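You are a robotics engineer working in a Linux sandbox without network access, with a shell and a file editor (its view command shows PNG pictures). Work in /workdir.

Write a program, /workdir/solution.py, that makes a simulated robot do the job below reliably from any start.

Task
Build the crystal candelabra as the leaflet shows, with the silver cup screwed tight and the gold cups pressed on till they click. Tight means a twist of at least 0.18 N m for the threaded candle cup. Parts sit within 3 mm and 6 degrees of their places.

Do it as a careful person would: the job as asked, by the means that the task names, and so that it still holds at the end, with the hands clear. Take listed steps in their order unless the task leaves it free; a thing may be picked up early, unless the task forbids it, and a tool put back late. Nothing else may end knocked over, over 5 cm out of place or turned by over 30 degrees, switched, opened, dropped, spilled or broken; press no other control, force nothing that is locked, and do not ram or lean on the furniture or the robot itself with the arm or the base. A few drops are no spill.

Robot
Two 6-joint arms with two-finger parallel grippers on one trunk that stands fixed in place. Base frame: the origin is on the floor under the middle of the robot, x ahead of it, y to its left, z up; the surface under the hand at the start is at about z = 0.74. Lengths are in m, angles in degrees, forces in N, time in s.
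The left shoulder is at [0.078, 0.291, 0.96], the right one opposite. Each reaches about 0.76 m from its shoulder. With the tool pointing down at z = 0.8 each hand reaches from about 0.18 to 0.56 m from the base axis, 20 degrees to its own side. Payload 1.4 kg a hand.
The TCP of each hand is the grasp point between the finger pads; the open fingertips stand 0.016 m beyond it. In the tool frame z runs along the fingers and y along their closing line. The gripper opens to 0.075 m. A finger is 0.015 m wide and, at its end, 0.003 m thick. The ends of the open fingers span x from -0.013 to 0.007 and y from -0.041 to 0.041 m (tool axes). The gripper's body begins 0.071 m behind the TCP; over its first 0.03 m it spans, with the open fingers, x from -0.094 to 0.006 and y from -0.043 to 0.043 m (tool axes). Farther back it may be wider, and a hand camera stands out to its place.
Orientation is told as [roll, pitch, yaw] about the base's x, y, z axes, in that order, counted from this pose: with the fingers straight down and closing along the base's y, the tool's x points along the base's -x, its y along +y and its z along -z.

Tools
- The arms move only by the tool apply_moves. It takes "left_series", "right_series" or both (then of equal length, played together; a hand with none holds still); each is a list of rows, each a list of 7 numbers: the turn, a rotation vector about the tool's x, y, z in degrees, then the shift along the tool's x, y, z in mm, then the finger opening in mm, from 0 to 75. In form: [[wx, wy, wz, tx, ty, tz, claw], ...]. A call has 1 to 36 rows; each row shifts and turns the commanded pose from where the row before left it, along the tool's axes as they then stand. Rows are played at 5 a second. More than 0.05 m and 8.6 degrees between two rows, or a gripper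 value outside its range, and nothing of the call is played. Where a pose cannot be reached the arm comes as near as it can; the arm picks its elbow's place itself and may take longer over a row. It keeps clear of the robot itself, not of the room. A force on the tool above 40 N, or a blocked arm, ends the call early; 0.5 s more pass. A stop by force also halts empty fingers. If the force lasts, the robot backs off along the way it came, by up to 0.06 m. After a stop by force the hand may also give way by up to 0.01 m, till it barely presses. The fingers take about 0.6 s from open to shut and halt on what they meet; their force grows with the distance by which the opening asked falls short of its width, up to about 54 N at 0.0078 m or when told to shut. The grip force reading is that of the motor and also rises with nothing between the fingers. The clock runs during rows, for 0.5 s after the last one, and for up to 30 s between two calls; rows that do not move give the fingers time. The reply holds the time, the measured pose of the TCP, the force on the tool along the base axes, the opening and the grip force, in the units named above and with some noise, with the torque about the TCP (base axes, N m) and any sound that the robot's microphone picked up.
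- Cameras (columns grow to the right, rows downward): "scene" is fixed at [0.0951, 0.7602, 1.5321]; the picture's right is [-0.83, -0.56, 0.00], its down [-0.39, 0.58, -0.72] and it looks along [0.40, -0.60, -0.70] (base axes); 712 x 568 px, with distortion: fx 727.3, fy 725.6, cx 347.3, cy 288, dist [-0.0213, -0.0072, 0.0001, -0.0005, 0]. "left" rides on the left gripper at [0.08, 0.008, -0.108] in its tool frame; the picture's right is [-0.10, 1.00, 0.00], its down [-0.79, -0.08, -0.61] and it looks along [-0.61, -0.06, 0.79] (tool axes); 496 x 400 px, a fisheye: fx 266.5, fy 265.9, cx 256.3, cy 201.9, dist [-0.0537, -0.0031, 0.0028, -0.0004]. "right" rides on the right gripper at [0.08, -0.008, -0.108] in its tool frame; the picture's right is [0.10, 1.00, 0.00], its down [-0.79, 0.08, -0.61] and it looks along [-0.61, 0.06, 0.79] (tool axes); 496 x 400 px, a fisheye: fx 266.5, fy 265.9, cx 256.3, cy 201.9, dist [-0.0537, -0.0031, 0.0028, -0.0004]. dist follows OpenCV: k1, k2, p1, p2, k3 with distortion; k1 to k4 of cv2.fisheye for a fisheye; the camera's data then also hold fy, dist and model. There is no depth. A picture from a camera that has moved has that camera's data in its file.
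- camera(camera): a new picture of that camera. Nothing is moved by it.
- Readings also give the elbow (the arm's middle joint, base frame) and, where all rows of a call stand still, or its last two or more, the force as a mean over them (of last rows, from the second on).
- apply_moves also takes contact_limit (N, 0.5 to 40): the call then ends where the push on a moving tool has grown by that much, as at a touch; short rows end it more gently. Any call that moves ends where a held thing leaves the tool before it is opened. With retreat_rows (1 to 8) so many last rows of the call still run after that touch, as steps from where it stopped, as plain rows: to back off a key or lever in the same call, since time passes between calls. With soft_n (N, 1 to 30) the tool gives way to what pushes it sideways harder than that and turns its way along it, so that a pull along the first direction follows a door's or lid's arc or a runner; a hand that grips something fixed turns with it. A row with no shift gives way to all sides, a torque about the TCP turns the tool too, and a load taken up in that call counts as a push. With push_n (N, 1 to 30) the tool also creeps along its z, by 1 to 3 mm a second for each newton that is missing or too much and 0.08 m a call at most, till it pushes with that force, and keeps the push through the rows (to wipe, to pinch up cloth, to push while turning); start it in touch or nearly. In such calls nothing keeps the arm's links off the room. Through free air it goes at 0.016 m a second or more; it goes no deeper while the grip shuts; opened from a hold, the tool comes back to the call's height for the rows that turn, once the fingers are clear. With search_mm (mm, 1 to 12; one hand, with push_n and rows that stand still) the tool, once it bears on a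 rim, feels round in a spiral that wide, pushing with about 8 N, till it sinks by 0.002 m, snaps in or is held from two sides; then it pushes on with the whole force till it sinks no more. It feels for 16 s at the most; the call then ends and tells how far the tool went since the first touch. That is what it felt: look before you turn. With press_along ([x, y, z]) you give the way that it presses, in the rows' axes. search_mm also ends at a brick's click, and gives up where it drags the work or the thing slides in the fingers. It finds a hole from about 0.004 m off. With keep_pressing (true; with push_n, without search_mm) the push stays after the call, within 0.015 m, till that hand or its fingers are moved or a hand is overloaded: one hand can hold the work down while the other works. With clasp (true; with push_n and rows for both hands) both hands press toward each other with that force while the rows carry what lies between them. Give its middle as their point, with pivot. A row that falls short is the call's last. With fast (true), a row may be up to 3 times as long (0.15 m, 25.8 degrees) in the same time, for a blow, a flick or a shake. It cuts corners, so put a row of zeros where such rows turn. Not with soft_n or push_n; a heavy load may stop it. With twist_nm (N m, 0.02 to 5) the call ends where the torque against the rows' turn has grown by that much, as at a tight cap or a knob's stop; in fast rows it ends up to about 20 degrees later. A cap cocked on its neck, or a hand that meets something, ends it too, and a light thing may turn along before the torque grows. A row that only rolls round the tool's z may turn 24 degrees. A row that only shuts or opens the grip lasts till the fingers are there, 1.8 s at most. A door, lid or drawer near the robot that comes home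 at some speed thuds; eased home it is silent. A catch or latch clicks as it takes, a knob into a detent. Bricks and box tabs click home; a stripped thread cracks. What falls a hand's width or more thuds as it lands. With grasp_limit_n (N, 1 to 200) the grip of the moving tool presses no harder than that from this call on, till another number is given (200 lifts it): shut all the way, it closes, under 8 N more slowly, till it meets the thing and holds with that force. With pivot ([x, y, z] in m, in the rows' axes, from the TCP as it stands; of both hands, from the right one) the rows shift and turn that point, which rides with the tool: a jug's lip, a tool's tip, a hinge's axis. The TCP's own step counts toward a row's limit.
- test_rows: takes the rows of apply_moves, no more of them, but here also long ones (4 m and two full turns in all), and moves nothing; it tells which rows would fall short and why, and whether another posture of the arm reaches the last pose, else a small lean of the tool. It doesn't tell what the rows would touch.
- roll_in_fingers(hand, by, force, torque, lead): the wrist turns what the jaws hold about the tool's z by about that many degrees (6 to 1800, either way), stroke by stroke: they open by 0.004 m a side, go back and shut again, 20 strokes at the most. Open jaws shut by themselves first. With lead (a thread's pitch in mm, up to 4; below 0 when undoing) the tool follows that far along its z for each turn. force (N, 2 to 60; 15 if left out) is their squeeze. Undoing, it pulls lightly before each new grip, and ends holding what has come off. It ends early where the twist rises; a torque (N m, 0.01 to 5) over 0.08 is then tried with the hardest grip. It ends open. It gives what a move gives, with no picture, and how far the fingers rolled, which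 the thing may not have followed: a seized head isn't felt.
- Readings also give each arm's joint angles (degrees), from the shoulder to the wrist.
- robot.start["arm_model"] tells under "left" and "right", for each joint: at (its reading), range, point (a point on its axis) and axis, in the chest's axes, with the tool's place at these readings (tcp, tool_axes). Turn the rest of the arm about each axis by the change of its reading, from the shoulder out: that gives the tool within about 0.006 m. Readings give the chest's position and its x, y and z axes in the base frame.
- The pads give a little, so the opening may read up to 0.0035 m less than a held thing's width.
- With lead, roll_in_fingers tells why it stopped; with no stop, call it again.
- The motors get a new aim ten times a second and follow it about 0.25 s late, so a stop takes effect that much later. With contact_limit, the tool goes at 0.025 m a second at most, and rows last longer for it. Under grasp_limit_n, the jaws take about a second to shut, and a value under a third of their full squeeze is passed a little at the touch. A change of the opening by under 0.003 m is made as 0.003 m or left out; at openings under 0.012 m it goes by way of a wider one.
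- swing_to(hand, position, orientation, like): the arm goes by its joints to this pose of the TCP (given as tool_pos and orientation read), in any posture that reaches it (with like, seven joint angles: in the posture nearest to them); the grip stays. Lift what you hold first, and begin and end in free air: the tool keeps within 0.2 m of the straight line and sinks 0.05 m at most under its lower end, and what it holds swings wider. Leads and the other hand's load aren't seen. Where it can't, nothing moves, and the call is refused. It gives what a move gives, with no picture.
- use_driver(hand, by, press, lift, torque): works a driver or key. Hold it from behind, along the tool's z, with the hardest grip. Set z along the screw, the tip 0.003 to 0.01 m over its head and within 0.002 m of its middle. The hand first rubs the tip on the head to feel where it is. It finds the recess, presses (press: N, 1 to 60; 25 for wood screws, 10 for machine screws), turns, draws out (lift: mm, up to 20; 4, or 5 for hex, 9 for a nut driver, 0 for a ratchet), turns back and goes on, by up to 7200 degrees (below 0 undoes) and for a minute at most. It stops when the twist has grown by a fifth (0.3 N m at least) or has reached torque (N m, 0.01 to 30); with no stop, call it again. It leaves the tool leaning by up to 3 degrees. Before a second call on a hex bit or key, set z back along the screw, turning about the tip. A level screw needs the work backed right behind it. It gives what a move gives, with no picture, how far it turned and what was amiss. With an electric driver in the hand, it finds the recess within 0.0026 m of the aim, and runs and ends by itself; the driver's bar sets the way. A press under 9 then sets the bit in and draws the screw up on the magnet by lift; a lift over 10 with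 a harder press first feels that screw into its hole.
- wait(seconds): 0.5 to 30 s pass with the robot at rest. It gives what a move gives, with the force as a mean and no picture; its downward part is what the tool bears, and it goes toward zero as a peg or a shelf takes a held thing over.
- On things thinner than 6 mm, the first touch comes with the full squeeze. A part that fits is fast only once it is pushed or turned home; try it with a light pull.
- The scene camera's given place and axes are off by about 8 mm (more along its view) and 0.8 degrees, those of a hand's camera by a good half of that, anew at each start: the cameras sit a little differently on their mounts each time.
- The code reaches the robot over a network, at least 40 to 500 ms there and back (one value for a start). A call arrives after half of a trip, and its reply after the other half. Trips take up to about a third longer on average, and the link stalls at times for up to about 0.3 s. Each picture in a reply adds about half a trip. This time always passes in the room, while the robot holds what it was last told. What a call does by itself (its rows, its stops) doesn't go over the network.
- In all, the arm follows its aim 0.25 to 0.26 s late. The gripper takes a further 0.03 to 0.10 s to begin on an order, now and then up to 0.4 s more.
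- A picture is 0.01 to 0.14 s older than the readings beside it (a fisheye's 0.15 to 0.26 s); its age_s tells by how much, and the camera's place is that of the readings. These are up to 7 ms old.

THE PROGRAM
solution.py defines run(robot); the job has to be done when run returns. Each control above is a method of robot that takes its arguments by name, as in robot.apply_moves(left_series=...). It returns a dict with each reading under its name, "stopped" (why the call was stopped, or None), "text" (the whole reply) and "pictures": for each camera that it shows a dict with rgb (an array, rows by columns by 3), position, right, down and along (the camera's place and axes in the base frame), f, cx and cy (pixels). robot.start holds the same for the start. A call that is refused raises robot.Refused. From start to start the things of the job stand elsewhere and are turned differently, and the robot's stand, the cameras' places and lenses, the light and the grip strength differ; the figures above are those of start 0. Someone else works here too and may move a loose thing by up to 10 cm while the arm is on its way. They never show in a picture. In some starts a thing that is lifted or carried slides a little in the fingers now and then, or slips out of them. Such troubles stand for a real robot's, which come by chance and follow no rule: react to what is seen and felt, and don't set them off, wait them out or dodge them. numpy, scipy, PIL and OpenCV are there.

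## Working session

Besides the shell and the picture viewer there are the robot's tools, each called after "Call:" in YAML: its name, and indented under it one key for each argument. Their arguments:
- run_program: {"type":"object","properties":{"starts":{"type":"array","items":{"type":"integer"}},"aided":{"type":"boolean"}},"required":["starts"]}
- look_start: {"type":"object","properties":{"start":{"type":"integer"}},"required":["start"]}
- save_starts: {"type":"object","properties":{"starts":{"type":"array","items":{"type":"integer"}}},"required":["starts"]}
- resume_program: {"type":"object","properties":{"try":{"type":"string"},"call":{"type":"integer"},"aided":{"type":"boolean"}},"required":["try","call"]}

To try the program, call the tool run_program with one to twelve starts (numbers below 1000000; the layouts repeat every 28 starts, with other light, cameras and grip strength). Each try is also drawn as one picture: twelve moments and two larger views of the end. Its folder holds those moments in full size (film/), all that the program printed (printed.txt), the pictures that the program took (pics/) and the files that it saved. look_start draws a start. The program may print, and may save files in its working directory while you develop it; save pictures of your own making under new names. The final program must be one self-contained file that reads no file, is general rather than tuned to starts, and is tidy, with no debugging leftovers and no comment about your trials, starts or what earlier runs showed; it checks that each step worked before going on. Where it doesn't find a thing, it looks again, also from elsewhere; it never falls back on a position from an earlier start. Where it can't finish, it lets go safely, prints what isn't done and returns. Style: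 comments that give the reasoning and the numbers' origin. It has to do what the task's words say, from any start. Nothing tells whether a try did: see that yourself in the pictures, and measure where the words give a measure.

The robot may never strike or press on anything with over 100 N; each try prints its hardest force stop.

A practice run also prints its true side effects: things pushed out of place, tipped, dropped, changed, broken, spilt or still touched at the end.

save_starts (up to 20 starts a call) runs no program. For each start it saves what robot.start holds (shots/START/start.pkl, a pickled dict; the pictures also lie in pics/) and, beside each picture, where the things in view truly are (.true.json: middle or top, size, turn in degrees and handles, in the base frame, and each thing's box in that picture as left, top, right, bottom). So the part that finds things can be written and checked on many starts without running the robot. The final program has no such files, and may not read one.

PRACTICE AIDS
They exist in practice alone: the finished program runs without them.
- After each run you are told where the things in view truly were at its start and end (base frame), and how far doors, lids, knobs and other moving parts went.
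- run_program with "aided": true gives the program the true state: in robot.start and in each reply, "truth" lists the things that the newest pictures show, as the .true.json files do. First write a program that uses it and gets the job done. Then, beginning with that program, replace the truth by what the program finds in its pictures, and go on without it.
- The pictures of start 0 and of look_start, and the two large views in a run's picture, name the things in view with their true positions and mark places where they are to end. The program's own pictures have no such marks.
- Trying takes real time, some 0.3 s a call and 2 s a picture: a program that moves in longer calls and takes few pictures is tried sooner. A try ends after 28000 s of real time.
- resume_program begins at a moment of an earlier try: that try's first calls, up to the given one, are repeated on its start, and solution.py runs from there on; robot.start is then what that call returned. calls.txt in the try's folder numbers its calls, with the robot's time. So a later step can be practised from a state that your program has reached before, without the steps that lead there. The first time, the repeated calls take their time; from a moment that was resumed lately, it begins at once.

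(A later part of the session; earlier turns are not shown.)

```bash
cd /workdir; cat src/40_fit.py src/45_calib.py
```

```text
# ======================================================================================
# Fitting shapes to the edges in pictures
# ======================================================================================

def sample(image, pixels, mode=cv2.INTER_LINEAR):
    """The image's values at any array of pixels; zero outside."""
    spots = np.ascontiguousarray(pixels, np.float32).reshape(-1, 2)
    padded = np.zeros((-(-len(spots) // 1024) * 1024 + 1024, 2), np.float32)
    padded[:len(spots)] = spots
    values = cv2.remap(image, padded.reshape(-1, 1024, 2), None, mode)
    return values.reshape((-1,) + image.shape[2:])[:len(spots)].reshape(pixels.shape[:-1] + image.shape[2:])


class EdgeMap:
    """A picture's colour gradients, and from them how strongly an edge of each direction shows."""

    # Brightness and two colour differences. Those count more, since shadows leave them alone.
    CHANNELS = np.array([[0.33, 0.34, 0.33], [0.8, -0.8, 0], [0.4, 0.4, -0.8]], np.float32)

    def __init__(self, rgb):
        image = cv2.GaussianBlur(rgb.astype(np.float32) @ self.CHANNELS.T, (0, 0), 0.6)
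        self.dx, self.dy = (cv2.Scharr(image, cv2.CV_32F, *d) / 32 for d in ((1, 0), (0, 1)))
        xx, yy, xy = ((a * b).sum(2) for a, b in ((self.dx, self.dx), (self.dy, self.dy), (self.dx, self.dy)))
        self.grain = math.sqrt(np.percentile((xx + yy)[100:300, 100:400], 30)) + 0.2
        usual = cv2.GaussianBlur(xx + yy, (0, 0), 1.5) + (2.5 * self.grain) ** 2
        # Doubled-angle form: against a curve's doubled normal it gives about 1 on an edge along the
        # curve, -1 on one across it, and nothing on average in clutter.
        field = np.stack([xx - yy, 2 * xy], -1) / usual[..., None]
        self.fields = {0: field / np.maximum(norm(field), 1)[..., None]}

    def agreement(self, pixels, normals, blur=0):
        if blur not in self.fields:
            self.fields[blur] = cv2.GaussianBlur(self.fields[0], (0, 0), blur) * math.hypot(1, blur)
        field, x, y = sample(self.fields[blur], pixels), normals[..., 0], normals[..., 1]
        return field[..., 0] * (x * x - y * y) + field[..., 1] * 2 * x * y

    def peaks(self, pixels, normals, reach):
        """Edges met along each normal: their offsets (pixels) and their strengths (0 to 1, 0 for none)."""
        steps = np.arange(-reach - 0.5, reach + 0.6, 0.5)
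        spots = pixels[:, None] + normals[:, None] * steps[:, None]
        dx, dy = sample(self.dx, spots, cv2.INTER_CUBIC), sample(self.dy, spots, cv2.INTER_CUBIC)
        x, y = normals[:, 0, None, None], normals[:, 1, None, None]
        across, along = norm(dx * x + dy * y), norm(dy * x - dx * y)
        before, here, after = across[:, :-2], across[:, 1:-1], across[:, 2:]
        offset = steps[1:-1] + 0.25 * (after - before) / np.maximum(2 * here - before - after, 1e-6)
        clear = np.maximum(here**2 - 3 * along[:, 1:-1] ** 2, 0)
        strength = clear / (here**2 + (3 * self.grain) ** 2) * np.sqrt(here / (across.max(1)[:, None] + 1e-6))
        peak = (here > before) & (here >= after)
        return np.where(peak, offset, 0), strength * peak


def freedom(shift, tilt=0.0, spin=0.0, axes=np.eye(3)):
    """How far a pose may be off (one sigma), as columns of turn and shift, in the given axes."""
    sizes = np.r_[tilt, tilt, spin, np.broadcast_to(shift, 3)]
    return (np.kron(np.eye(2), axes) * sizes)[:, sizes > 0]


class Guess:
    """Bodies that move as one, their freedom about a pivot, and how far from it their edges count."""

    def __init__(self, bodies, free, pivot=None, within=np.inf):
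        self.bodies, self.free, self.within = bodies, free, within
        self.pivot = bodies[0].middle if pivot is None else pivot
        self.start, self.state = [body.pose for body in bodies], np.zeros(free.shape[1])
        self.score = self.seen = 0.0

    def set(self, state):
        self.state, move = state, self.free @ state
        for body, pose in zip(self.bodies, self.start):
            body.pose = pose.turned(turn(move[:3]), self.pivot).shifted(move[3:])

    @property
    def centre(self):
        return self.pivot + self.free[3:] @ self.state

    def edges(self, picture, others):
        edges = visible_edges(self.bodies, picture, others)
        return [column[norm(edges[0] - self.centre) < self.within] for column in edges]


def visible_edges(bodies, picture, others):
    """Edge points of the bodies that the picture shows: places, tangents and weights (pixels of edge)."""
    eye, found = picture.camera.p, []
    for body in bodies:
        points, tangents, normals, weights = body.shape.edges(body.pose.local(eye))
        found.append((body.pose @ points, tangents @ body.pose.R.T, normals @ body.pose.R.T, weights))
    points, tangents, normals, weights = [np.concatenate(column) for column in zip(*found)]
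    keep = np.nonzero(sample(picture.free, picture.project(points), cv2.INTER_NEAREST))[0]
    keep = keep[~hidden(points[keep] + 0.4 * MM * normals[keep], eye, list(bodies) + others + picture.others)]
    points, tangents = points[keep], tangents[keep]
    shown = norm(np.cross(tangents, unit(points - eye))) * picture.focal[0] / norm(points - eye)
    return points, tangents, weights[keep] * shown


def edge_normals(picture, points, tangents):
    pixels = picture.project(points)
    return pixels, unit(picture.project(points + 1e-4 * tangents) - pixels)[..., ::-1] * [1, -1]


def search(guess, pictures, others, count=600, blur=1.0):
    """Move the guess to where it agrees best with the pictures (turning it by a few degrees at most).

    Tries `count` states over its freedom, then more round the best of them; returns the best merit.
    """
    random, centre, views = np.random.default_rng(0), guess.centre, [guess.edges(p, others) for p in pictures]

    def merits(states, blur):
        moves = (states - guess.state) @ guess.free.T
        R, total = turn(moves[:, :3]).transpose(0, 2, 1), -2 * (states**2).sum(1)
        for picture, (points, tangents, weights) in zip(pictures, views):
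            every = len(points) // 100 + 1
            pixels, normals = edge_normals(picture, centre + moves[:, None, 3:] + (points[::every] - centre) @ R, tangents[::every] @ R)
            total += picture.edges.agreement(pixels, normals, blur) @ weights[::every] * every
        return total

    size = len(guess.state)
    states = np.r_[[guess.state], random.normal(0, 1.1, (count, size))]
    best = states[np.argsort(-merits(states, blur))[:8]]
    states = (best + random.normal(0, min(0.4, 1.5 * count ** (-1 / size)), (count // 16, 8, size))).reshape(-1, size)
    states = np.r_[best, states]
    total = merits(states, min(blur, 1.0))
    guess.set(states[np.argmax(total)])
    return total.max()


def fit(guesses, pictures, others=(), reach=4.0, play=1.0):
    """Draw the guesses onto the pictures' edges, from up to `reach` pixels away.

    Each camera may be off a little too, alike for all guesses, so their places relative to each
    other come out better than their own. Sets each guess's score (0 to 1) and pixels of edge seen.
    """
    ends = np.cumsum([0] + [len(g.state) for g in guesses] + [6] * len(pictures))
    blocks = [slice(a, b) for a, b in zip(ends, ends[1:])]
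    loose, nudges = np.r_[[0.1 * DEG] * 3, [0.3 * MM] * 3] * play, np.zeros((len(pictures), 6))
    tolerances = np.r_[np.geomspace(reach / 2, 0.6, 5), 0.6]
    for round_, tolerance in enumerate(tolerances):
        if round_ % 3 == 0:
            rest = [list(others) + [b for h in guesses if h is not g for b in h.bodies] for g in guesses]
            edges = [[g.edges(p, r) for p in pictures] for g, r in zip(guesses, rest)]
            frames = [g.bodies[0].pose.inv() for g in guesses]
        now = np.concatenate([g.state for g in guesses] + [nudges.ravel()])
        H, b = np.eye(len(now)), -now
        for guess, block, frame, views in zip(guesses, blocks, frames, edges):
            moved, guess.score, guess.seen = guess.bodies[0].pose @ frame, 0.0, 1e-6
            for picture, own, nudge, (points, tangents, weights) in zip(pictures, blocks[len(guesses):], nudges * loose, views):
                if not len(points):
                    continue
                eye = picture.camera.p
                points, tangents = moved @ points, tangents @ moved.R.T
                shown = points + nudge[3:] + np.cross(nudge[:3], points - eye)
                pixels, normals = edge_normals(picture, shown, tangents)
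                offsets, strengths = picture.edges.peaks(pixels, normals, max(2.0, round(2.5 * tolerance)))
                pull = strengths * np.exp(-0.5 * (offsets / tolerance) ** 2)
                miss, sure = (pull * offsets).sum(1) / (pull.sum(1) + 1e-9), pull.max(1)
                slope = ((picture.project(shown[:, None] + 1e-5 * np.eye(3)) - pixels[:, None]) * normals[:, None]).sum(2) / 1e-5
                J = np.zeros((len(points), len(now)))
                J[:, block] = np.c_[np.cross(points - guess.centre, slope), slope] @ guess.free
                J[:, own] = np.c_[np.cross(points - eye, slope), slope] * loose
                # An edge's errors hang together over some 8 pixels of its length.
                weighted = J.T * (weights * sure / 8 / tolerance**2)
                H, b = H + weighted @ J, b + weighted @ miss
                guess.score, guess.seen = guess.score + weights @ sure, guess.seen + weights.sum()
            guess.score /= guess.seen
        spread = np.linalg.inv(H)
        now = now + 1.3 * spread @ b
        for guess, block in zip(guesses, blocks):
            guess.set(now[block])
            guess.spread = guess.free @ spread[block, block] @ guess.free.T
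        nudges = now[ends[len(guesses)]:].reshape(-1, 6)
    return nudges * loose

def find_features(picture):
    """SIFT points off the gripper, as rays in the camera's axes and unit descriptors."""
    grey = cv2.cvtColor(picture.rgb, cv2.COLOR_RGB2GRAY)
    mask = cv2.erode(picture.free.astype(np.uint8), np.ones((9, 9), np.uint8))
    points, looks = cv2.SIFT_create(contrastThreshold=0.02).detectAndCompute(grey, mask)
    if len(points) < 2:
        return np.zeros((0, 3)), np.zeros((0, 128), np.float32)
    # Large blobs shift with the viewpoint. OpenCV's SIFT reads a quarter pixel too far.
    small = np.array([p.size < 6 for p in points])
    rays = picture.local_rays(np.array([p.pt for p in points]) - 0.25)
    return rays[small], np.sqrt(looks / looks.sum(1, keepdims=True))[small]


def match_features(a, b):
    """Index pairs that choose each other clearly and agree on one relative camera pose."""
    (rays_a, looks_a), (rays_b, looks_b) = a, b
    none = np.zeros((0, 2), int)
    if min(len(rays_a), len(rays_b)) < 15:
        return none
    alike = looks_a @ looks_b.T
    best = alike.argmax(1)
    second, first = (1 - np.partition(alike, -2, axis=1)[:, -2:]).T
    i = np.nonzero((alike.argmax(0)[best] == np.arange(len(best))) & (first < 0.64 * second))[0]
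    if len(i) < 15:
        return none
    u, v = rays_a[i], rays_b[best[i]]
    _, good = cv2.findEssentialMat(u[:, :2] / u[:, 2:], v[:, :2] / v[:, 2:], np.eye(3), cv2.RANSAC, 0.999, 0.004)
    return none if good is None or good.sum() < 15 else np.c_[i, best[i]][good[:, 0] > 0]


class Calibration:
    """Bundle adjustment of the arms' errors on whatever points the pictures share."""

    # What the model leaves unexplained in a single picture (play in the joints).
    PLAY = np.r_[[0.07 * DEG] * 3, [0.15 * MM] * 3]

    def __init__(self, models):
        self.models, self.pictures, self.features, self.matches = models, [], [], []

    def add(self, picture):
        features = find_features(picture)
        self.matches += [(len(self.features), k, match_features(features, known))
                         for k, known in enumerate(self.features)]
        self.pictures.append(picture)
        self.features.append(features)

    def tracks(self):
        """Chains of matched points, one per picture at most, as (picture, track, ray) arrays."""
        chain = {}
        for i, k, pairs in sorted(self.matches, key=lambda m: -len(m[2])):
            for a, b in pairs.tolist():
                one, two = chain.setdefault((i, a), {i: a}), chain.setdefault((k, b), {k: b})
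                if one is not two and not one.keys() & two.keys():
                    one.update(two)
                    chain.update({seen: one for seen in two.items()})
        chains = [c for c in {id(c): c for c in chain.values()}.values() if len(c) >= 3]
        seen = [(i, n, self.features[i][0][a]) for n, c in enumerate(chains) for i, a in c.items()]
        if len(chains) < 100:
            raise Trouble("the pictures share too few points to calibrate the arms")
        return [np.array(column) for column in zip(*seen)]

    def solve(self, rough=20.0):
        """Fit the errors; `rough` is how many pixels the present model may be off."""
        shot, track, local = self.tracks()
        count, points, each = len(self.pictures), track.max() + 1, len(ArmModel.USUAL)
        focal = self.pictures[0].focal[0]
        nudges, weight, far = np.zeros((count, 6)), np.ones(len(shot)), np.ones(len(shot))
        prior = np.r_[ArmModel.SCATTER, ArmModel.SCATTER, np.tile(self.PLAY, count)] ** -2.0

        def total(index, size, values):
            out = np.zeros((size,) + values.shape[1:])
            np.add.at(out, index, values)
            return out

        # The tolerance shrinks step by step, so that wrong matches drop out as the model improves.
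        for tolerance in np.r_[np.geomspace(rough, 0.7, 14), [0.7] * 4]:
            eye = np.array([p.camera.p for p in self.pictures])[shot]
            ray = np.einsum("nij,nj->ni", np.array([p.camera.R for p in self.pictures])[shot], local)
            for _ in range(2):
                across = (np.eye(3) - ray[:, :, None] * ray[:, None]) * (weight / far**2)[:, None, None]
                place = np.linalg.solve(total(track, points, across) + 1e-9 * np.eye(3),
                                        total(track, points, across @ eye[..., None]))[..., 0]
                far = np.maximum(norm(place[track] - eye), 0.1)
            to = unit(place[track] - eye)
            miss = (to - ray) * focal
            weight = (1 + (norm(miss) / tolerance) ** 2) ** -2.0 * (far > 0.1) + 1e-6
            by_point = (np.eye(3) - to[:, :, None] * to[:, None]) * (focal / far)[:, None, None]
            J = np.concatenate([skew(ray) * focal, -by_point, by_point], 2)
            weighted = J.transpose(0, 2, 1) * (weight * 2 / tolerance**2)[:, None, None]
            H, g = weighted @ J, (weighted @ miss[..., None])[..., 0]
            # Eliminate the points (Schur complement), which leaves six unknowns a picture.
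            cross = np.zeros((count, 6, points, 3))
            cross[shot, :, track] = H[:, :6, 6:]
            inner = np.linalg.inv(total(track, points, H[:, 6:, 6:]) + 0.01 * np.eye(3))
            through = (cross.reshape(-1, points, 3).transpose(1, 0, 2) @ inner).transpose(1, 0, 2).reshape(6 * count, -1)
            S = -through @ cross.reshape(6 * count, -1).T
            b = total(shot, count, g[:, :6]).ravel() - through @ total(track, points, g[:, 6:]).ravel()
            T = np.c_[np.zeros((6 * count, 2 * each)), np.eye(6 * count)]
            for i, (picture, own) in enumerate(zip(self.pictures, total(shot, count, H[:, :6, :6]))):
                rows, first = slice(6 * i, 6 * i + 6), each * HANDS.index(picture.hand)
                S[rows, rows] += own
                T[rows, first:first + each] = picture.model.camera_slopes(picture.read, picture.torque)
            now = np.concatenate([self.models[h].errors - ArmModel.USUAL for h in HANDS] + [nudges.ravel()])
            step = -np.linalg.solve(T.T @ S @ T + np.diag(prior), T.T @ b + prior * now)
            for k, hand in enumerate(HANDS):
                self.models[hand].set(self.models[hand].errors + step[each * k:each * (k + 1)])
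            nudges += step[2 * each:].reshape(-1, 6)
            for picture, nudge in zip(self.pictures, nudges):
                picture.place(nudge)
        self.nudges = nudges
        self.support = np.bincount(shot, norm(miss) < 1, count)
        self.points = place[np.bincount(track, norm(miss) < 0.7, points) >= 4]
        return float(np.median(norm(miss)))
```

```bash
cd /workdir; cat src/50_motion.py src/55_grips.py
```

```text
# ======================================================================================
# Keeping clear of things, and moving an arm
# ======================================================================================

class Obstacles:
    """Surface dots to keep clear of, sorted into cells so that most can be ruled out at once."""

    def __init__(self, dots):
        dots = np.concatenate([[(0, 0, -1.0)], *dots])
        cells, index, self.counts = np.unique(np.floor(dots / (16 * MM)) @ [1, 1e3, 1e6],
                                              return_inverse=True, return_counts=True)
        self.dots, self.firsts = dots[np.argsort(index)], np.cumsum(self.counts) - self.counts
        low, high = np.minimum.reduceat(self.dots, self.firsts), np.maximum.reduceat(self.dots, self.firsts)
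        self.centres, self.radii = (low + high) / 2, norm(high - low) / 2

    def gap(self, body, within):
        """The body's distance from the dots at each of its poses, told only up to `within`."""
        poses = body.pose[...]
        gaps, middles, reach = np.full(len(poses.p), within), poses @ body.shape.middle, body.shape.radius + within
        beyond = np.maximum(middles.min(0, initial=9) - self.centres, self.centres - middles.max(0, initial=-9)).max(1)
        cells = np.nonzero(beyond < self.radii + reach)[0]
        pose, cell = np.nonzero(cdist(middles, self.centres[cells]) < self.radii[cells] + reach)
        cell = cells[cell]
        rough = body.shape.distance(poses[pose].local(self.centres[cell]))
        np.minimum.at(gaps, pose, rough + self.radii[cell])
        near = (rough - self.radii[cell] < gaps[pose]) & (gaps[pose] > 0)
        pose, cell = pose[near], cell[near]
        counts = self.counts[cell]
        dot = np.repeat(self.firsts[cell] - np.cumsum(counts) + counts, counts) + np.arange(counts.sum())
        pose = np.repeat(pose, counts)
        np.minimum.at(gaps, pose, body.shape.distance(poses[pose].local(self.dots[dot])))
        return gaps


def height(body):
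    """How far the body's lowest point is above the table."""
    return body.pose.p[..., 2] + (body.pose.R[..., 2, :] @ body.shape.hull.T).min(-1) - TABLE


def off_trunk(body):
    """How far a body is from where the controller would hold it off the robot itself.

    Postures that it refuses come within about 0.025 m of a bench (x up to 0.153, z up to 0.855) or of
    the arms' stands on it (0.054 m round each first axis, z up to 1.005).
    """
    x, y, z = np.moveaxis(body.pose.p[..., None, :] + body.shape.corners @ body.pose.R.swapaxes(-1, -2), -1, 0)
    stand = np.hypot(np.maximum(np.hypot(x - 0.06, np.abs(y) - 0.3) - 0.054, 0), np.maximum(z - 1.005, 0))
    return np.minimum(np.hypot(np.maximum(x - 0.153, 0), np.maximum(z - 0.855, 0)), stand).min(-1) - 0.022


def ways_out(tool):
    """Directions in which an open hand may leave what stands between its fingers."""
    level = unit(tool.axis * [1, 1, 0] - 0.01 * tool.R[:, 0])
    return unit(np.array([-tool.axis, UP - tool.axis, UP, -level, 0.3 * UP - level]))


def joint_line(a, b, step):
    """Postures from a (left out) to b, so that no part of the arm moves much more than a step between two."""
    count = max(1, math.ceil(norm((b - a) * JOINT_LEVERS) / step))
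    return a + (b - a) * (np.arange(1, count + 1) / count)[:, None]


JOINT_LEVERS = np.array([0.5, 0.5, 0.45, 0.25, 0.2, 0.14])  # about how far the hand is from each axis


class Arm:
    """One arm in true coordinates, with the part that it holds."""

    def __init__(self, rig, hand):
        self.rig, self.hand, self.model = rig, hand, ArmModel(hand)
        self.aim, self.claw = self.read, 75 * MM
        # The part in the fingers, its pose in the tool frame, the grip that was meant, and the gap that it gave.
        self.held = self.in_hand = self.grip = self.width = None
        self.load = NO_LOAD  # what the command makes up for

    @property
    def other(self):
        return self.rig.arms[OTHER[self.hand]]

    def reading(self, name):
        return np.asarray(self.rig.reading[f"{self.hand}_{name}"], float)

    @property
    def read(self):
        roll, pitch, yaw = self.reading("orientation") * DEG
        return Pose(about(2, yaw) @ about(1, pitch) @ about(0, roll) @ np.diag([-1.0, 1, -1]), self.reading("tool_pos"))

    @property
    def q(self):
        read = inverse(self.model.stated, self.read)
        return self.model.true_joints(read, self.model.torque(read, self.load))

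    @property
    def tool(self):
        return forward(self.model.base, self.q)

    @property
    def gap(self):
        return float(self.reading("finger_gap"))

    def joints(self, tool):
        return inverse(self.model.base, tool)

    def bodies(self, q=None, gap=None):
        """Fingers, palm, camera and links, now or at the given postures."""
        q = self.q if q is None else q
        origins, axes = link_frames(self.model.base, q)
        links = [Body(shape, Pose(axes[..., k, :, :], origins[..., k, :])) for k, shape in LINK_SHAPES.items()]
        gap = gap if gap is not None else self.gap if self.held else self.claw
        return gripper(self.hand, forward(self.model.base, q), gap) + links

    def clearance(self, q, obstacles, gap=None, cargo=None, within=0.03, table=True):
        """For each posture, how far the arm and its cargo (a body in the tool frame) are from table and obstacles."""
        bodies = self.bodies(q, gap)
        if cargo:
            bodies.append(Body(cargo.shape, forward(self.model.base, q) @ cargo.pose))
        clear = np.minimum.reduce([height(body) for body in bodies if table] + [np.full(len(q), within)]
                                  + [off_trunk(body) for body in bodies[:4] + bodies[6:]])
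        for body in bodies:
            live = np.nonzero(clear > 0)[0]
            clear[live] = np.minimum(clear[live], obstacles.gap(Body(body.shape, body.pose[live]), within))
        return clear

    @property
    def cargo(self):
        return self.held and Body(self.held.shape, self.in_hand)

    def has_room(self, q, obstacles, margin):
        """Whether the arm can take all of these postures, and keeps a margin from things in them."""
        q = q.reshape(-1, 6)
        return self.model.slack(q).min() > 1 * DEG and self.clearance(q, obstacles, cargo=self.cargo).min() > margin

    def route(self, goal, obstacles, margin=18 * MM):
        """A free way to a posture: straight if it can be, else over a roadmap whose legs are checked on demand."""
        if self.model.slack(goal) < -0.5 * DEG:
            raise Trouble(f"out of reach of the {self.hand} arm")
        ends = np.array([self.q, goal])
        room = self.clearance(ends, obstacles, cargo=self.cargo)
        room -= 0.3 * np.abs(room)

        def free(q):
            # Near an end that is itself close to something, the margin is only built up gradually.
            need = (room + cdist(q * JOINT_LEVERS, ends * JOINT_LEVERS) ** 2 / 1.5).min(1)
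            return self.clearance(q, obstacles, cargo=self.cargo, within=margin) >= np.minimum(need, margin)

        nodes, random = ends, np.random.default_rng(0)
        blocked, known = {}, set()
        for spread in (0, 0.15, 0.3, 0.6):
            if spread:
                more = ends[0] + (ends[1] - ends[0]) * random.uniform(-0.1, 1.1, (150, 1)).clip(0, 1)
                more += random.normal(0, spread, more.shape) - np.array([0, 1, 0.5, -1, 0, 0]) * spread
                # The way out of a tight place is mostly straight back or up.
                for tool in (forward(self.model.base, end) for end in ends if len(nodes) == 2):
                    out = ways_out(tool)[:, None] * np.array([0.03, 0.06, 0.11])[:, None]
                    more = np.r_[self.joints(tool.shifted(np.r_[out.reshape(-1, 3), out[:, 2] + 0.1 * UP])), more]
                more = more[self.model.slack(more) > 1 * DEG]
                nodes = np.r_[nodes, more[free(more)][:80]]
            cost, hands = cdist(nodes * JOINT_LEVERS, nodes * JOINT_LEVERS) + 0.05, forward(self.model.base, nodes).p
            legs, news = hands - hands[:, None], list(blocked.items())
            for _ in range(80):
                # Legs that take the hand past a place where another leg was blocked are tried later.
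                for (i, k), place in news:
                    share = np.clip((legs * (place - hands)[:, None]).sum(2) / (norm(legs) ** 2 + 1e-9), 0, 1)
                    cost += 0.08 * np.exp(-(norm((hands - place)[:, None] + share[..., None] * legs) / 0.04) ** 2)
                    cost[i, k] = cost[k, i] = np.inf
                before, path = dijkstra(cost, indices=1, return_predecessors=True)[1], [0]
                if before[0] < 0:
                    break
                while path[-1] != 1:
                    path.append(before[path[-1]])
                for leg in zip(path, path[1:]):
                    if leg not in known:
                        line = joint_line(nodes[leg[0]], nodes[leg[1]], 12 * MM)
                        if len(hits := line[~free(line)]):
                            news = [(leg, forward(self.model.base, hits[len(hits) // 2]).p)]
                            blocked.update(news)
                            break
                    known.add(leg)
                else:
                    return nodes[path]
        if margin > 10 * MM:
            return self.route(goal, obstacles, 7 * MM)
        raise Trouble(f"no free way for the {self.hand} arm")

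    def rows(self, aims):
        """Rows that take the commanded pose through these poses."""
        return [[*np.r_[rotvec(last.R.T @ aim.R) / DEG, last.local(aim.p) / MM].tolist(), float(np.clip(self.claw / MM, 0, 75))]
                for last, aim in zip([self.aim] + aims, aims)]

    def play(self, aims, **options):
        """Command these poses in turn; returns why the move was stopped, if it was."""
        for some in (aims[first:first + 36] for first in range(0, len(aims), 36)):
            stopped = self.rig.call("apply_moves", **{f"{self.hand}_series": self.rows(some)}, **options)
            if not stopped and "out of reach" in self.rig.reading["text"]:
                stopped = "held back by its reach"
            self.aim = self.command(self.q, self.load) if stopped else some[-1]
            if stopped and self.held:
                self.rig.call("wait", seconds=1)  # if the part is gone, the fingers shut meanwhile
            self.rig.check_hands()
            if stopped:
                return stopped
        return None

    def command(self, q, load):
        """What to ask of the soft joints so that they come to rest at q under this load."""
        lead = load_torque(self.model.base, q, load) / STIFFNESS
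        return forward(self.model.stated, self.model.read_joints(q, load) - lead)

    @property
    def lag(self):
        """How far the tool trails its command for other reasons than its load: friction, or a touch."""
        return self.aim.minus(self.command(self.q, self.load))

    def follow(self, nodes):
        """Travel through these postures, at some two thirds of what a row may do."""
        # The commanded pose is only known by adding up rows; on average it has no lag.
        self.aim = self.aim.plus(-0.3 * self.lag)
        legs = [joint_line(a, b, 2 * MM) for a, b in zip(nodes, nodes[1:])]
        corners = np.cumsum([len(leg) for leg in legs]) - 1
        dense, aims, last = self.command(np.concatenate(legs), self.load), [], self.aim
        for k in range(corners[-1] + 1):
            move = dense[k].minus(last)
            if k in corners or norm(move[:3]) > 7 * DEG or norm(move[3:]) > 35 * MM:
                aims.append(last := dense[k])
        if stopped := self.play(aims + [last]):
            raise Trouble(f"the {self.hand} arm was {stopped}")

    def line(self, start, goal, step=10 * MM):
        """Postures on the straight line from one tool pose (left out) to another."""
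        move = goal.minus(start)
        count = max(1, math.ceil(norm(move[3:]) / step), math.ceil(norm(move[:3]) / (5 * DEG)))
        return self.joints(start.plus(move * (np.arange(1, count + 1) / count)[:, None]))

    def glide(self, goal, step=10 * MM, load=None):
        """Move the tool straight to a pose, keeping its present lag; a new load is taken up first."""
        lag, load, aims = self.lag, self.load if load is None else load, []
        ramp = int(norm(load[:3] - self.load[:3]) / 3)
        for k in range(ramp):
            force = self.load[:3] + (load[:3] - self.load[:3]) * (k + 1) / (ramp + 1)
            aims.append(self.command(self.q, np.r_[force, load[3:]]).plus(lag))
        q = self.line(self.tool, goal, step)
        if self.model.slack(q).min() < -1 * DEG:
            raise Trouble(f"out of reach of the {self.hand} arm")
        line, self.load = self.command(q, load).plus(lag), load
        return self.play(aims + [line[k] for k in [*range(len(q)), -1]])

    def settle(self, goal, within=1 * MM, tries=3):
        """Work off what friction has left of a move."""
        for _ in range(tries):
            if norm(goal.p - self.tool.p) < within:
                break
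            self.glide(goal)

    def weight(self, share=1.0):
        """The load of the part in the fingers."""
        weight, middle = WEIGHTS[self.held.shape]
        return np.r_[-UP * weight * share, self.in_hand @ (UP * middle * MM)]

    def relax(self):
        """Stop pressing on whatever the hand touches."""
        self.aim = self.command(self.q, self.load)

    def set_claw(self, opening, **options):
        self.claw = opening
        return self.play([self.aim], **options)



# ======================================================================================
# Choosing grips. Costs are in no unit: up to about 1 is comfortable, 3 is just possible.
# ======================================================================================

SPINS = np.arange(36) * 10 * DEG
# Spots on the pad (x, z in the tool frame, mm) that may bear on a part, and what each costs: the
# nearer to the fingertips, the less pad there is round it.
PAD_SPOTS = (((-2, 1), 0.0), ((0, 6), 0.1), ((1, 9.5), 0.3), ((3, 11.5), 0.6), ((3, 13), 1.2))
# Where each part can be gripped: place (mm), width there (mm), heading of the fingers' plane, and
# whether the part can be put into its seat that way.
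HOLDS = {
    FOOT: [((0, 0, 138), 7, 0, True)], LARGE_BALL: [((0, 0, 17), 41, 0, True)], SMALL_BALL: [((0, 0, 15), 35, 0, True)],
    RING: [((0, 0, 8), 27.5, 0, True)], DISH: [((0, 0, 8.5), 53.6, 0, True)], CANDLE: [((0, 0, 66), 20.4, 0, True)],
    DROP: [((0, 0, 52.5), 16, 0, True), ((0, 0, 27), 8.4, 0, False)],
    GOLD_CUP: [((0, 0, 25), 29, 0, True), ((0, 0, 4), 18, 0, False)],
    SILVER_CUP: [((0, 0, 31), 29, 0, True), ((0, 0, 7), 18, 0, False)],
    CROSS_ARM: [((0, -32, 8), 11, 90, True), ((0, -32, 8), 11, -90, True), ((-32, 0, 8), 11, 0, False), ((-32, 0, 8), 11, 180, False)]}
# Where a part can be pinched just to move it about: from and to which height (mm), its width there (mm),
# and how far from square to its axis the fingers may close (degrees).
PINCHES = {DROP: [(52, 53, 16, 35), (18, 40, 8.4, 50), (27, 36, 8.4, 80)], LARGE_BALL: [(16, 22, 41, 33)],
           SMALL_BALL: [(14, 19, 35, 33)], RING: [(6, 9, 27.5, 15)], DISH: [(7, 9, 53.6, 8)], CANDLE: [(30, 75, 20.4, 25)],
           GOLD_CUP: [(18, 30, 29, 40)], SILVER_CUP: [(24, 36, 29, 40)]}
FLOOR = 1.2 * MM  # how near to the table the open fingertips may be planned

# A way to hold a part: the tool's pose in the part's frame, the place that is gripped and its width, the spot of
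# the pads that bears on it, and a cost. The pitch is 0 with the fingers pointing down the part's axis and grows
# as they lean forward. `seats` tells whether the part can be seated that way, `square` whether it is no mere pinch.
Grip = collections.namedtuple("Grip", "tool place width spot cost pitch seats square")
Grip.__hash__, Grip.__eq__ = object.__hash__, object.__eq__
# A grip at one place: the tool's pose there, the offset from which the hand comes, how far the fingers are
# open, and how much higher than that pose it has to begin for the open fingers to clear the table.
Reach = collections.namedtuple("Reach", "cost arm part grip tool way opening lift")


def square_grip(hold, pitch, spot, cost):
    place, width, heading, seats = hold
    R, place, spot = attitude(heading * DEG, pitch * DEG), np.array(place) * MM, np.array([spot[0], 0, spot[1]]) * MM
    return Grip(Pose(R, place - R @ spot), place, width * MM, spot, cost, pitch, seats, True)


@functools.cache
def grips_of(shape):
    """The grips in which the fingers close on the intended place and the part stays off the palm."""
    def fits(grip):
        gaps = [body.distance(shape.dots).min() for body in gripper("left", grip.tool, grip.width + 2 * MM)]
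        return min(gaps[:2]) > 0 and min(gaps[2:]) > 4 * MM

    grips = (square_grip(hold, pitch, *spot) for hold in HOLDS[shape] for pitch in range(-180, 180, 6) for spot in PAD_SPOTS)
    return list(filter(fits, grips))


def strain(arm, q):
    """A cost for postures near a joint's stop or with the elbow nearly straight; inf when out of reach."""
    slack = np.minimum(arm.model.slack(q), np.nan_to_num(q[..., 2] + 70 * DEG))
    return np.where(slack > 2 * DEG, np.maximum(1 - slack / (14 * DEG), 0) ** 2 * 1.5, np.inf)


def crowding(clear, least=1.5 * MM):
    """A cost for passing close to things."""
    return np.where(clear > least, np.maximum(1 - clear / (9 * MM), 0) ** 2 * 2, np.inf)


def finger_height(tools, opening):
    return np.minimum(*[height(finger) for finger in gripper("left", tools, opening)[:2]])


def ranked(arm, tools, cost, opening, obstacles, kind=None, band=0.0, putting=False):
    """Add to the costs of tool poses what it takes an arm to get there and away.

    Gives (cost, index, offset to come from) for the best pose of each kind, as far as it is within `band`
    of the best of all, cheapest first. Checking for room is slow, so it is done for promising poses only.
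    """
    q, kind = arm.joints(tools), np.zeros(len(cost), int) if kind is None else kind
    # The wrist should be turned no further than need be, above all where the work is fine.
    cost = cost + strain(arm, q) + (0.4 if putting else 0.15) * np.nan_to_num(q[:, 4:] ** 2).sum(1)
    todo, best, found = np.nonzero(np.isfinite(cost))[0], np.full(kind.max(initial=0) + 1, np.inf), {}
    over = [height(body) for body in gripper(arm.hand, tools[todo], opening[todo])]
    cost[todo] += np.where(np.minimum(*over[:2]) > 0.99 * FLOOR, crowding(over[2]) + crowding(over[3] - 2 * MM), np.inf)
    todo, batch = todo[np.argsort(cost[todo])], 60
    while len(todo := todo[cost[todo] < np.minimum(best[kind[todo]], best.min() + band)]):
        some, todo, batch = todo[:batch], todo[batch:], min(2 * batch, 1000)
        cost[some] += crowding(arm.clearance(q[some], obstacles, opening[some], within=9 * MM, table=False))
        some = some[cost[some] < np.minimum(best[kind[some]], best.min() + band)]
        back = -tools.axis[some, None]
        ways = 0 * back + 30 * MM * UP if putting else 40 * MM * unit(np.concatenate([UP + back, 0 * back + UP, back], 1))
        path = arm.joints(tools[some, None, None].shifted(ways[:, :, None] * np.array([0.25, 0.6, 1])[:, None]))
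        trip = strain(arm, path)
        ok = np.isfinite(trip)
        gaps = np.broadcast_to(opening[some, None, None], ok.shape)[ok]
        trip[ok] += crowding(arm.clearance(path[ok], obstacles, gaps, within=9 * MM, table=False))
        trip = trip.max(2) + 0.05 * np.arange(ways.shape[1])
        for k, way, total in zip(some, ways[np.arange(len(some)), trip.argmin(1)], cost[some] + 0.5 * trip.min(1)):
            if total < best[kind[k]]:
                best[kind[k]], found[kind[k]] = total, (total, k, way)
    return sorted(entry for entry in found.values() if entry[0] <= best.min() + band)


def spins_for(part, grips):
    """The turns about a part's own axis at which each grip is worth trying (turns x grips)."""
    if abs(part.pose.axis[2]) > 0.98:
        return SPINS[::18, None] if part.shape is CROSS_ARM else SPINS[:, None]
    # On a part that lies, the fingers close level at just two turns.
    up, across = part.pose.R[2], np.array([grip.tool.R[:, 1] for grip in grips])
    middle = math.atan2(up[1], up[0]) - np.arctan2(across[:, 1], across[:, 0])
    return np.array([middle + (side * 90 + bank) * DEG for side in (1, -1) for bank in (0, -10, 10, -20, 20)])


def reaches(arm, part, costs, obstacles, band=0.0, putting=False):
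    """How an arm can grip a part where it is, or is to be put, cheapest first; `costs` maps the grips to try to theirs."""
    grips = list(costs)
    if not grips:
        return []
    spins, kind = (a.ravel() for a in np.broadcast_arrays(spins_for(part, grips), np.arange(len(grips))))
    tools = part.pose @ Pose(about(2, spins), np.zeros(3)) @ Pose.stack([grip.tool for grip in grips])[kind]
    cost = np.array(list(costs.values()))[kind] + 3 * np.abs(tools.R[:, 2, 1])
    opening = np.minimum(np.array([grip.width for grip in grips])[kind] + (10 if putting else 15) * MM, 75 * MM)
    return [Reach(total, arm, part, grips[kind[k]], tools[k], way, opening[k], 0.0)
            for total, k, way in ranked(arm, tools, cost, opening, obstacles, kind, band, putting)]


def pinch(arm, part, obstacles, random):
    """The best of many random pinches, for a part that lies too far or too near to something for a square grip.

    The fingers may close aslant to the part, which then turns between them, and on a slope; the lower
    fingertip then sweeps the table while the hand comes down.
    """
    rows, best = np.array(PINCHES[part.shape], float), None
    ahead = math.atan2(*(part.middle - arm.model.base.p)[1::-1])
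    for round_ in range(7):
        if best and round_ % 2:
            numbers = (chosen + random.normal(0, 0.03, (10000, 8)) * random.uniform(0.2, 1.5, (10000, 1))).clip(0, 0.999)
        elif best and best.cost < 3.5:
            break
        else:
            numbers = random.random((200000, 8))
        row, along, heading, lean, roll, inward, across, spare = numbers.T
        low, high, width, most = (rows[(row * len(rows)).astype(int)] * [MM, MM, MM, DEG]).T
        heading = (heading - 0.5) * 240 * DEG
        R = attitude(ahead + heading, lean * 62 * DEG, heading + (roll - 0.5) * 280 * DEG)
        skew_, slope = np.abs(np.arcsin(R[:, :, 1] @ part.pose.axis)), np.abs(np.arcsin(R[:, 2, 1]))
        # The spot lies 2 to 12 mm in from the pad's end, and the pad widens from 9 mm there at 45 degrees.
        inward, spare = (2 + 10 * inward**2) * MM, (7 + 11 * spare) * MM
        across = 2 * MM + across * (4 * MM + inward)
        depth = np.minimum.reduce([inward, across, (9 * MM + inward - across) * 0.7])
        spot, place = np.c_[7 * MM - across, 0 * across, 16 * MM - inward], UP * (low + (high - low) * along)[:, None]
        tools = Pose(R, part.pose @ place - apply(R, spot))
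        live = np.nonzero((skew_ < most) & (slope < 40 * DEG) & np.isfinite(arm.joints(tools)).all(1))[0]
        live = live[finger_height(tools[live], width[live] - 1 * MM) > 0.5 * MM]
        # A slender part that lies aslant between the pads, which are some 12 mm wide there, needs more room.
        opening = (width + spare + 12 * MM * np.sin(skew_)) / np.cos(skew_) if part.shape is DROP else width + spare
        opening = np.minimum(opening[live], 75 * MM)
        lift = np.maximum(FLOOR - finger_height(tools[live], opening), 0)
        cost = ((skew_ / (45 * DEG)) ** 2 + (slope / (30 * DEG)) ** 2 + (3 * MM / depth) ** 2 + (8 * MM / spare) ** 2)[live]
        cost[cost > (best.cost if best else np.inf)] = np.inf
        for total, i, way in ranked(arm, tools[live].shifted(UP * lift[:, None]), cost, opening, obstacles):
            if not best or total < best.cost:
                k = live[i]
                grip = Grip(part.pose.inv() @ tools[k], place[k], width[k], spot[k], cost[i], None, False, False)
                best, chosen = Reach(total, arm, part, grip, tools[k], way, opening[i], lift[i]), numbers[k]
    return best


def cheapest(options):
    return min(filter(None, options), key=lambda option: option[0], default=None)
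```

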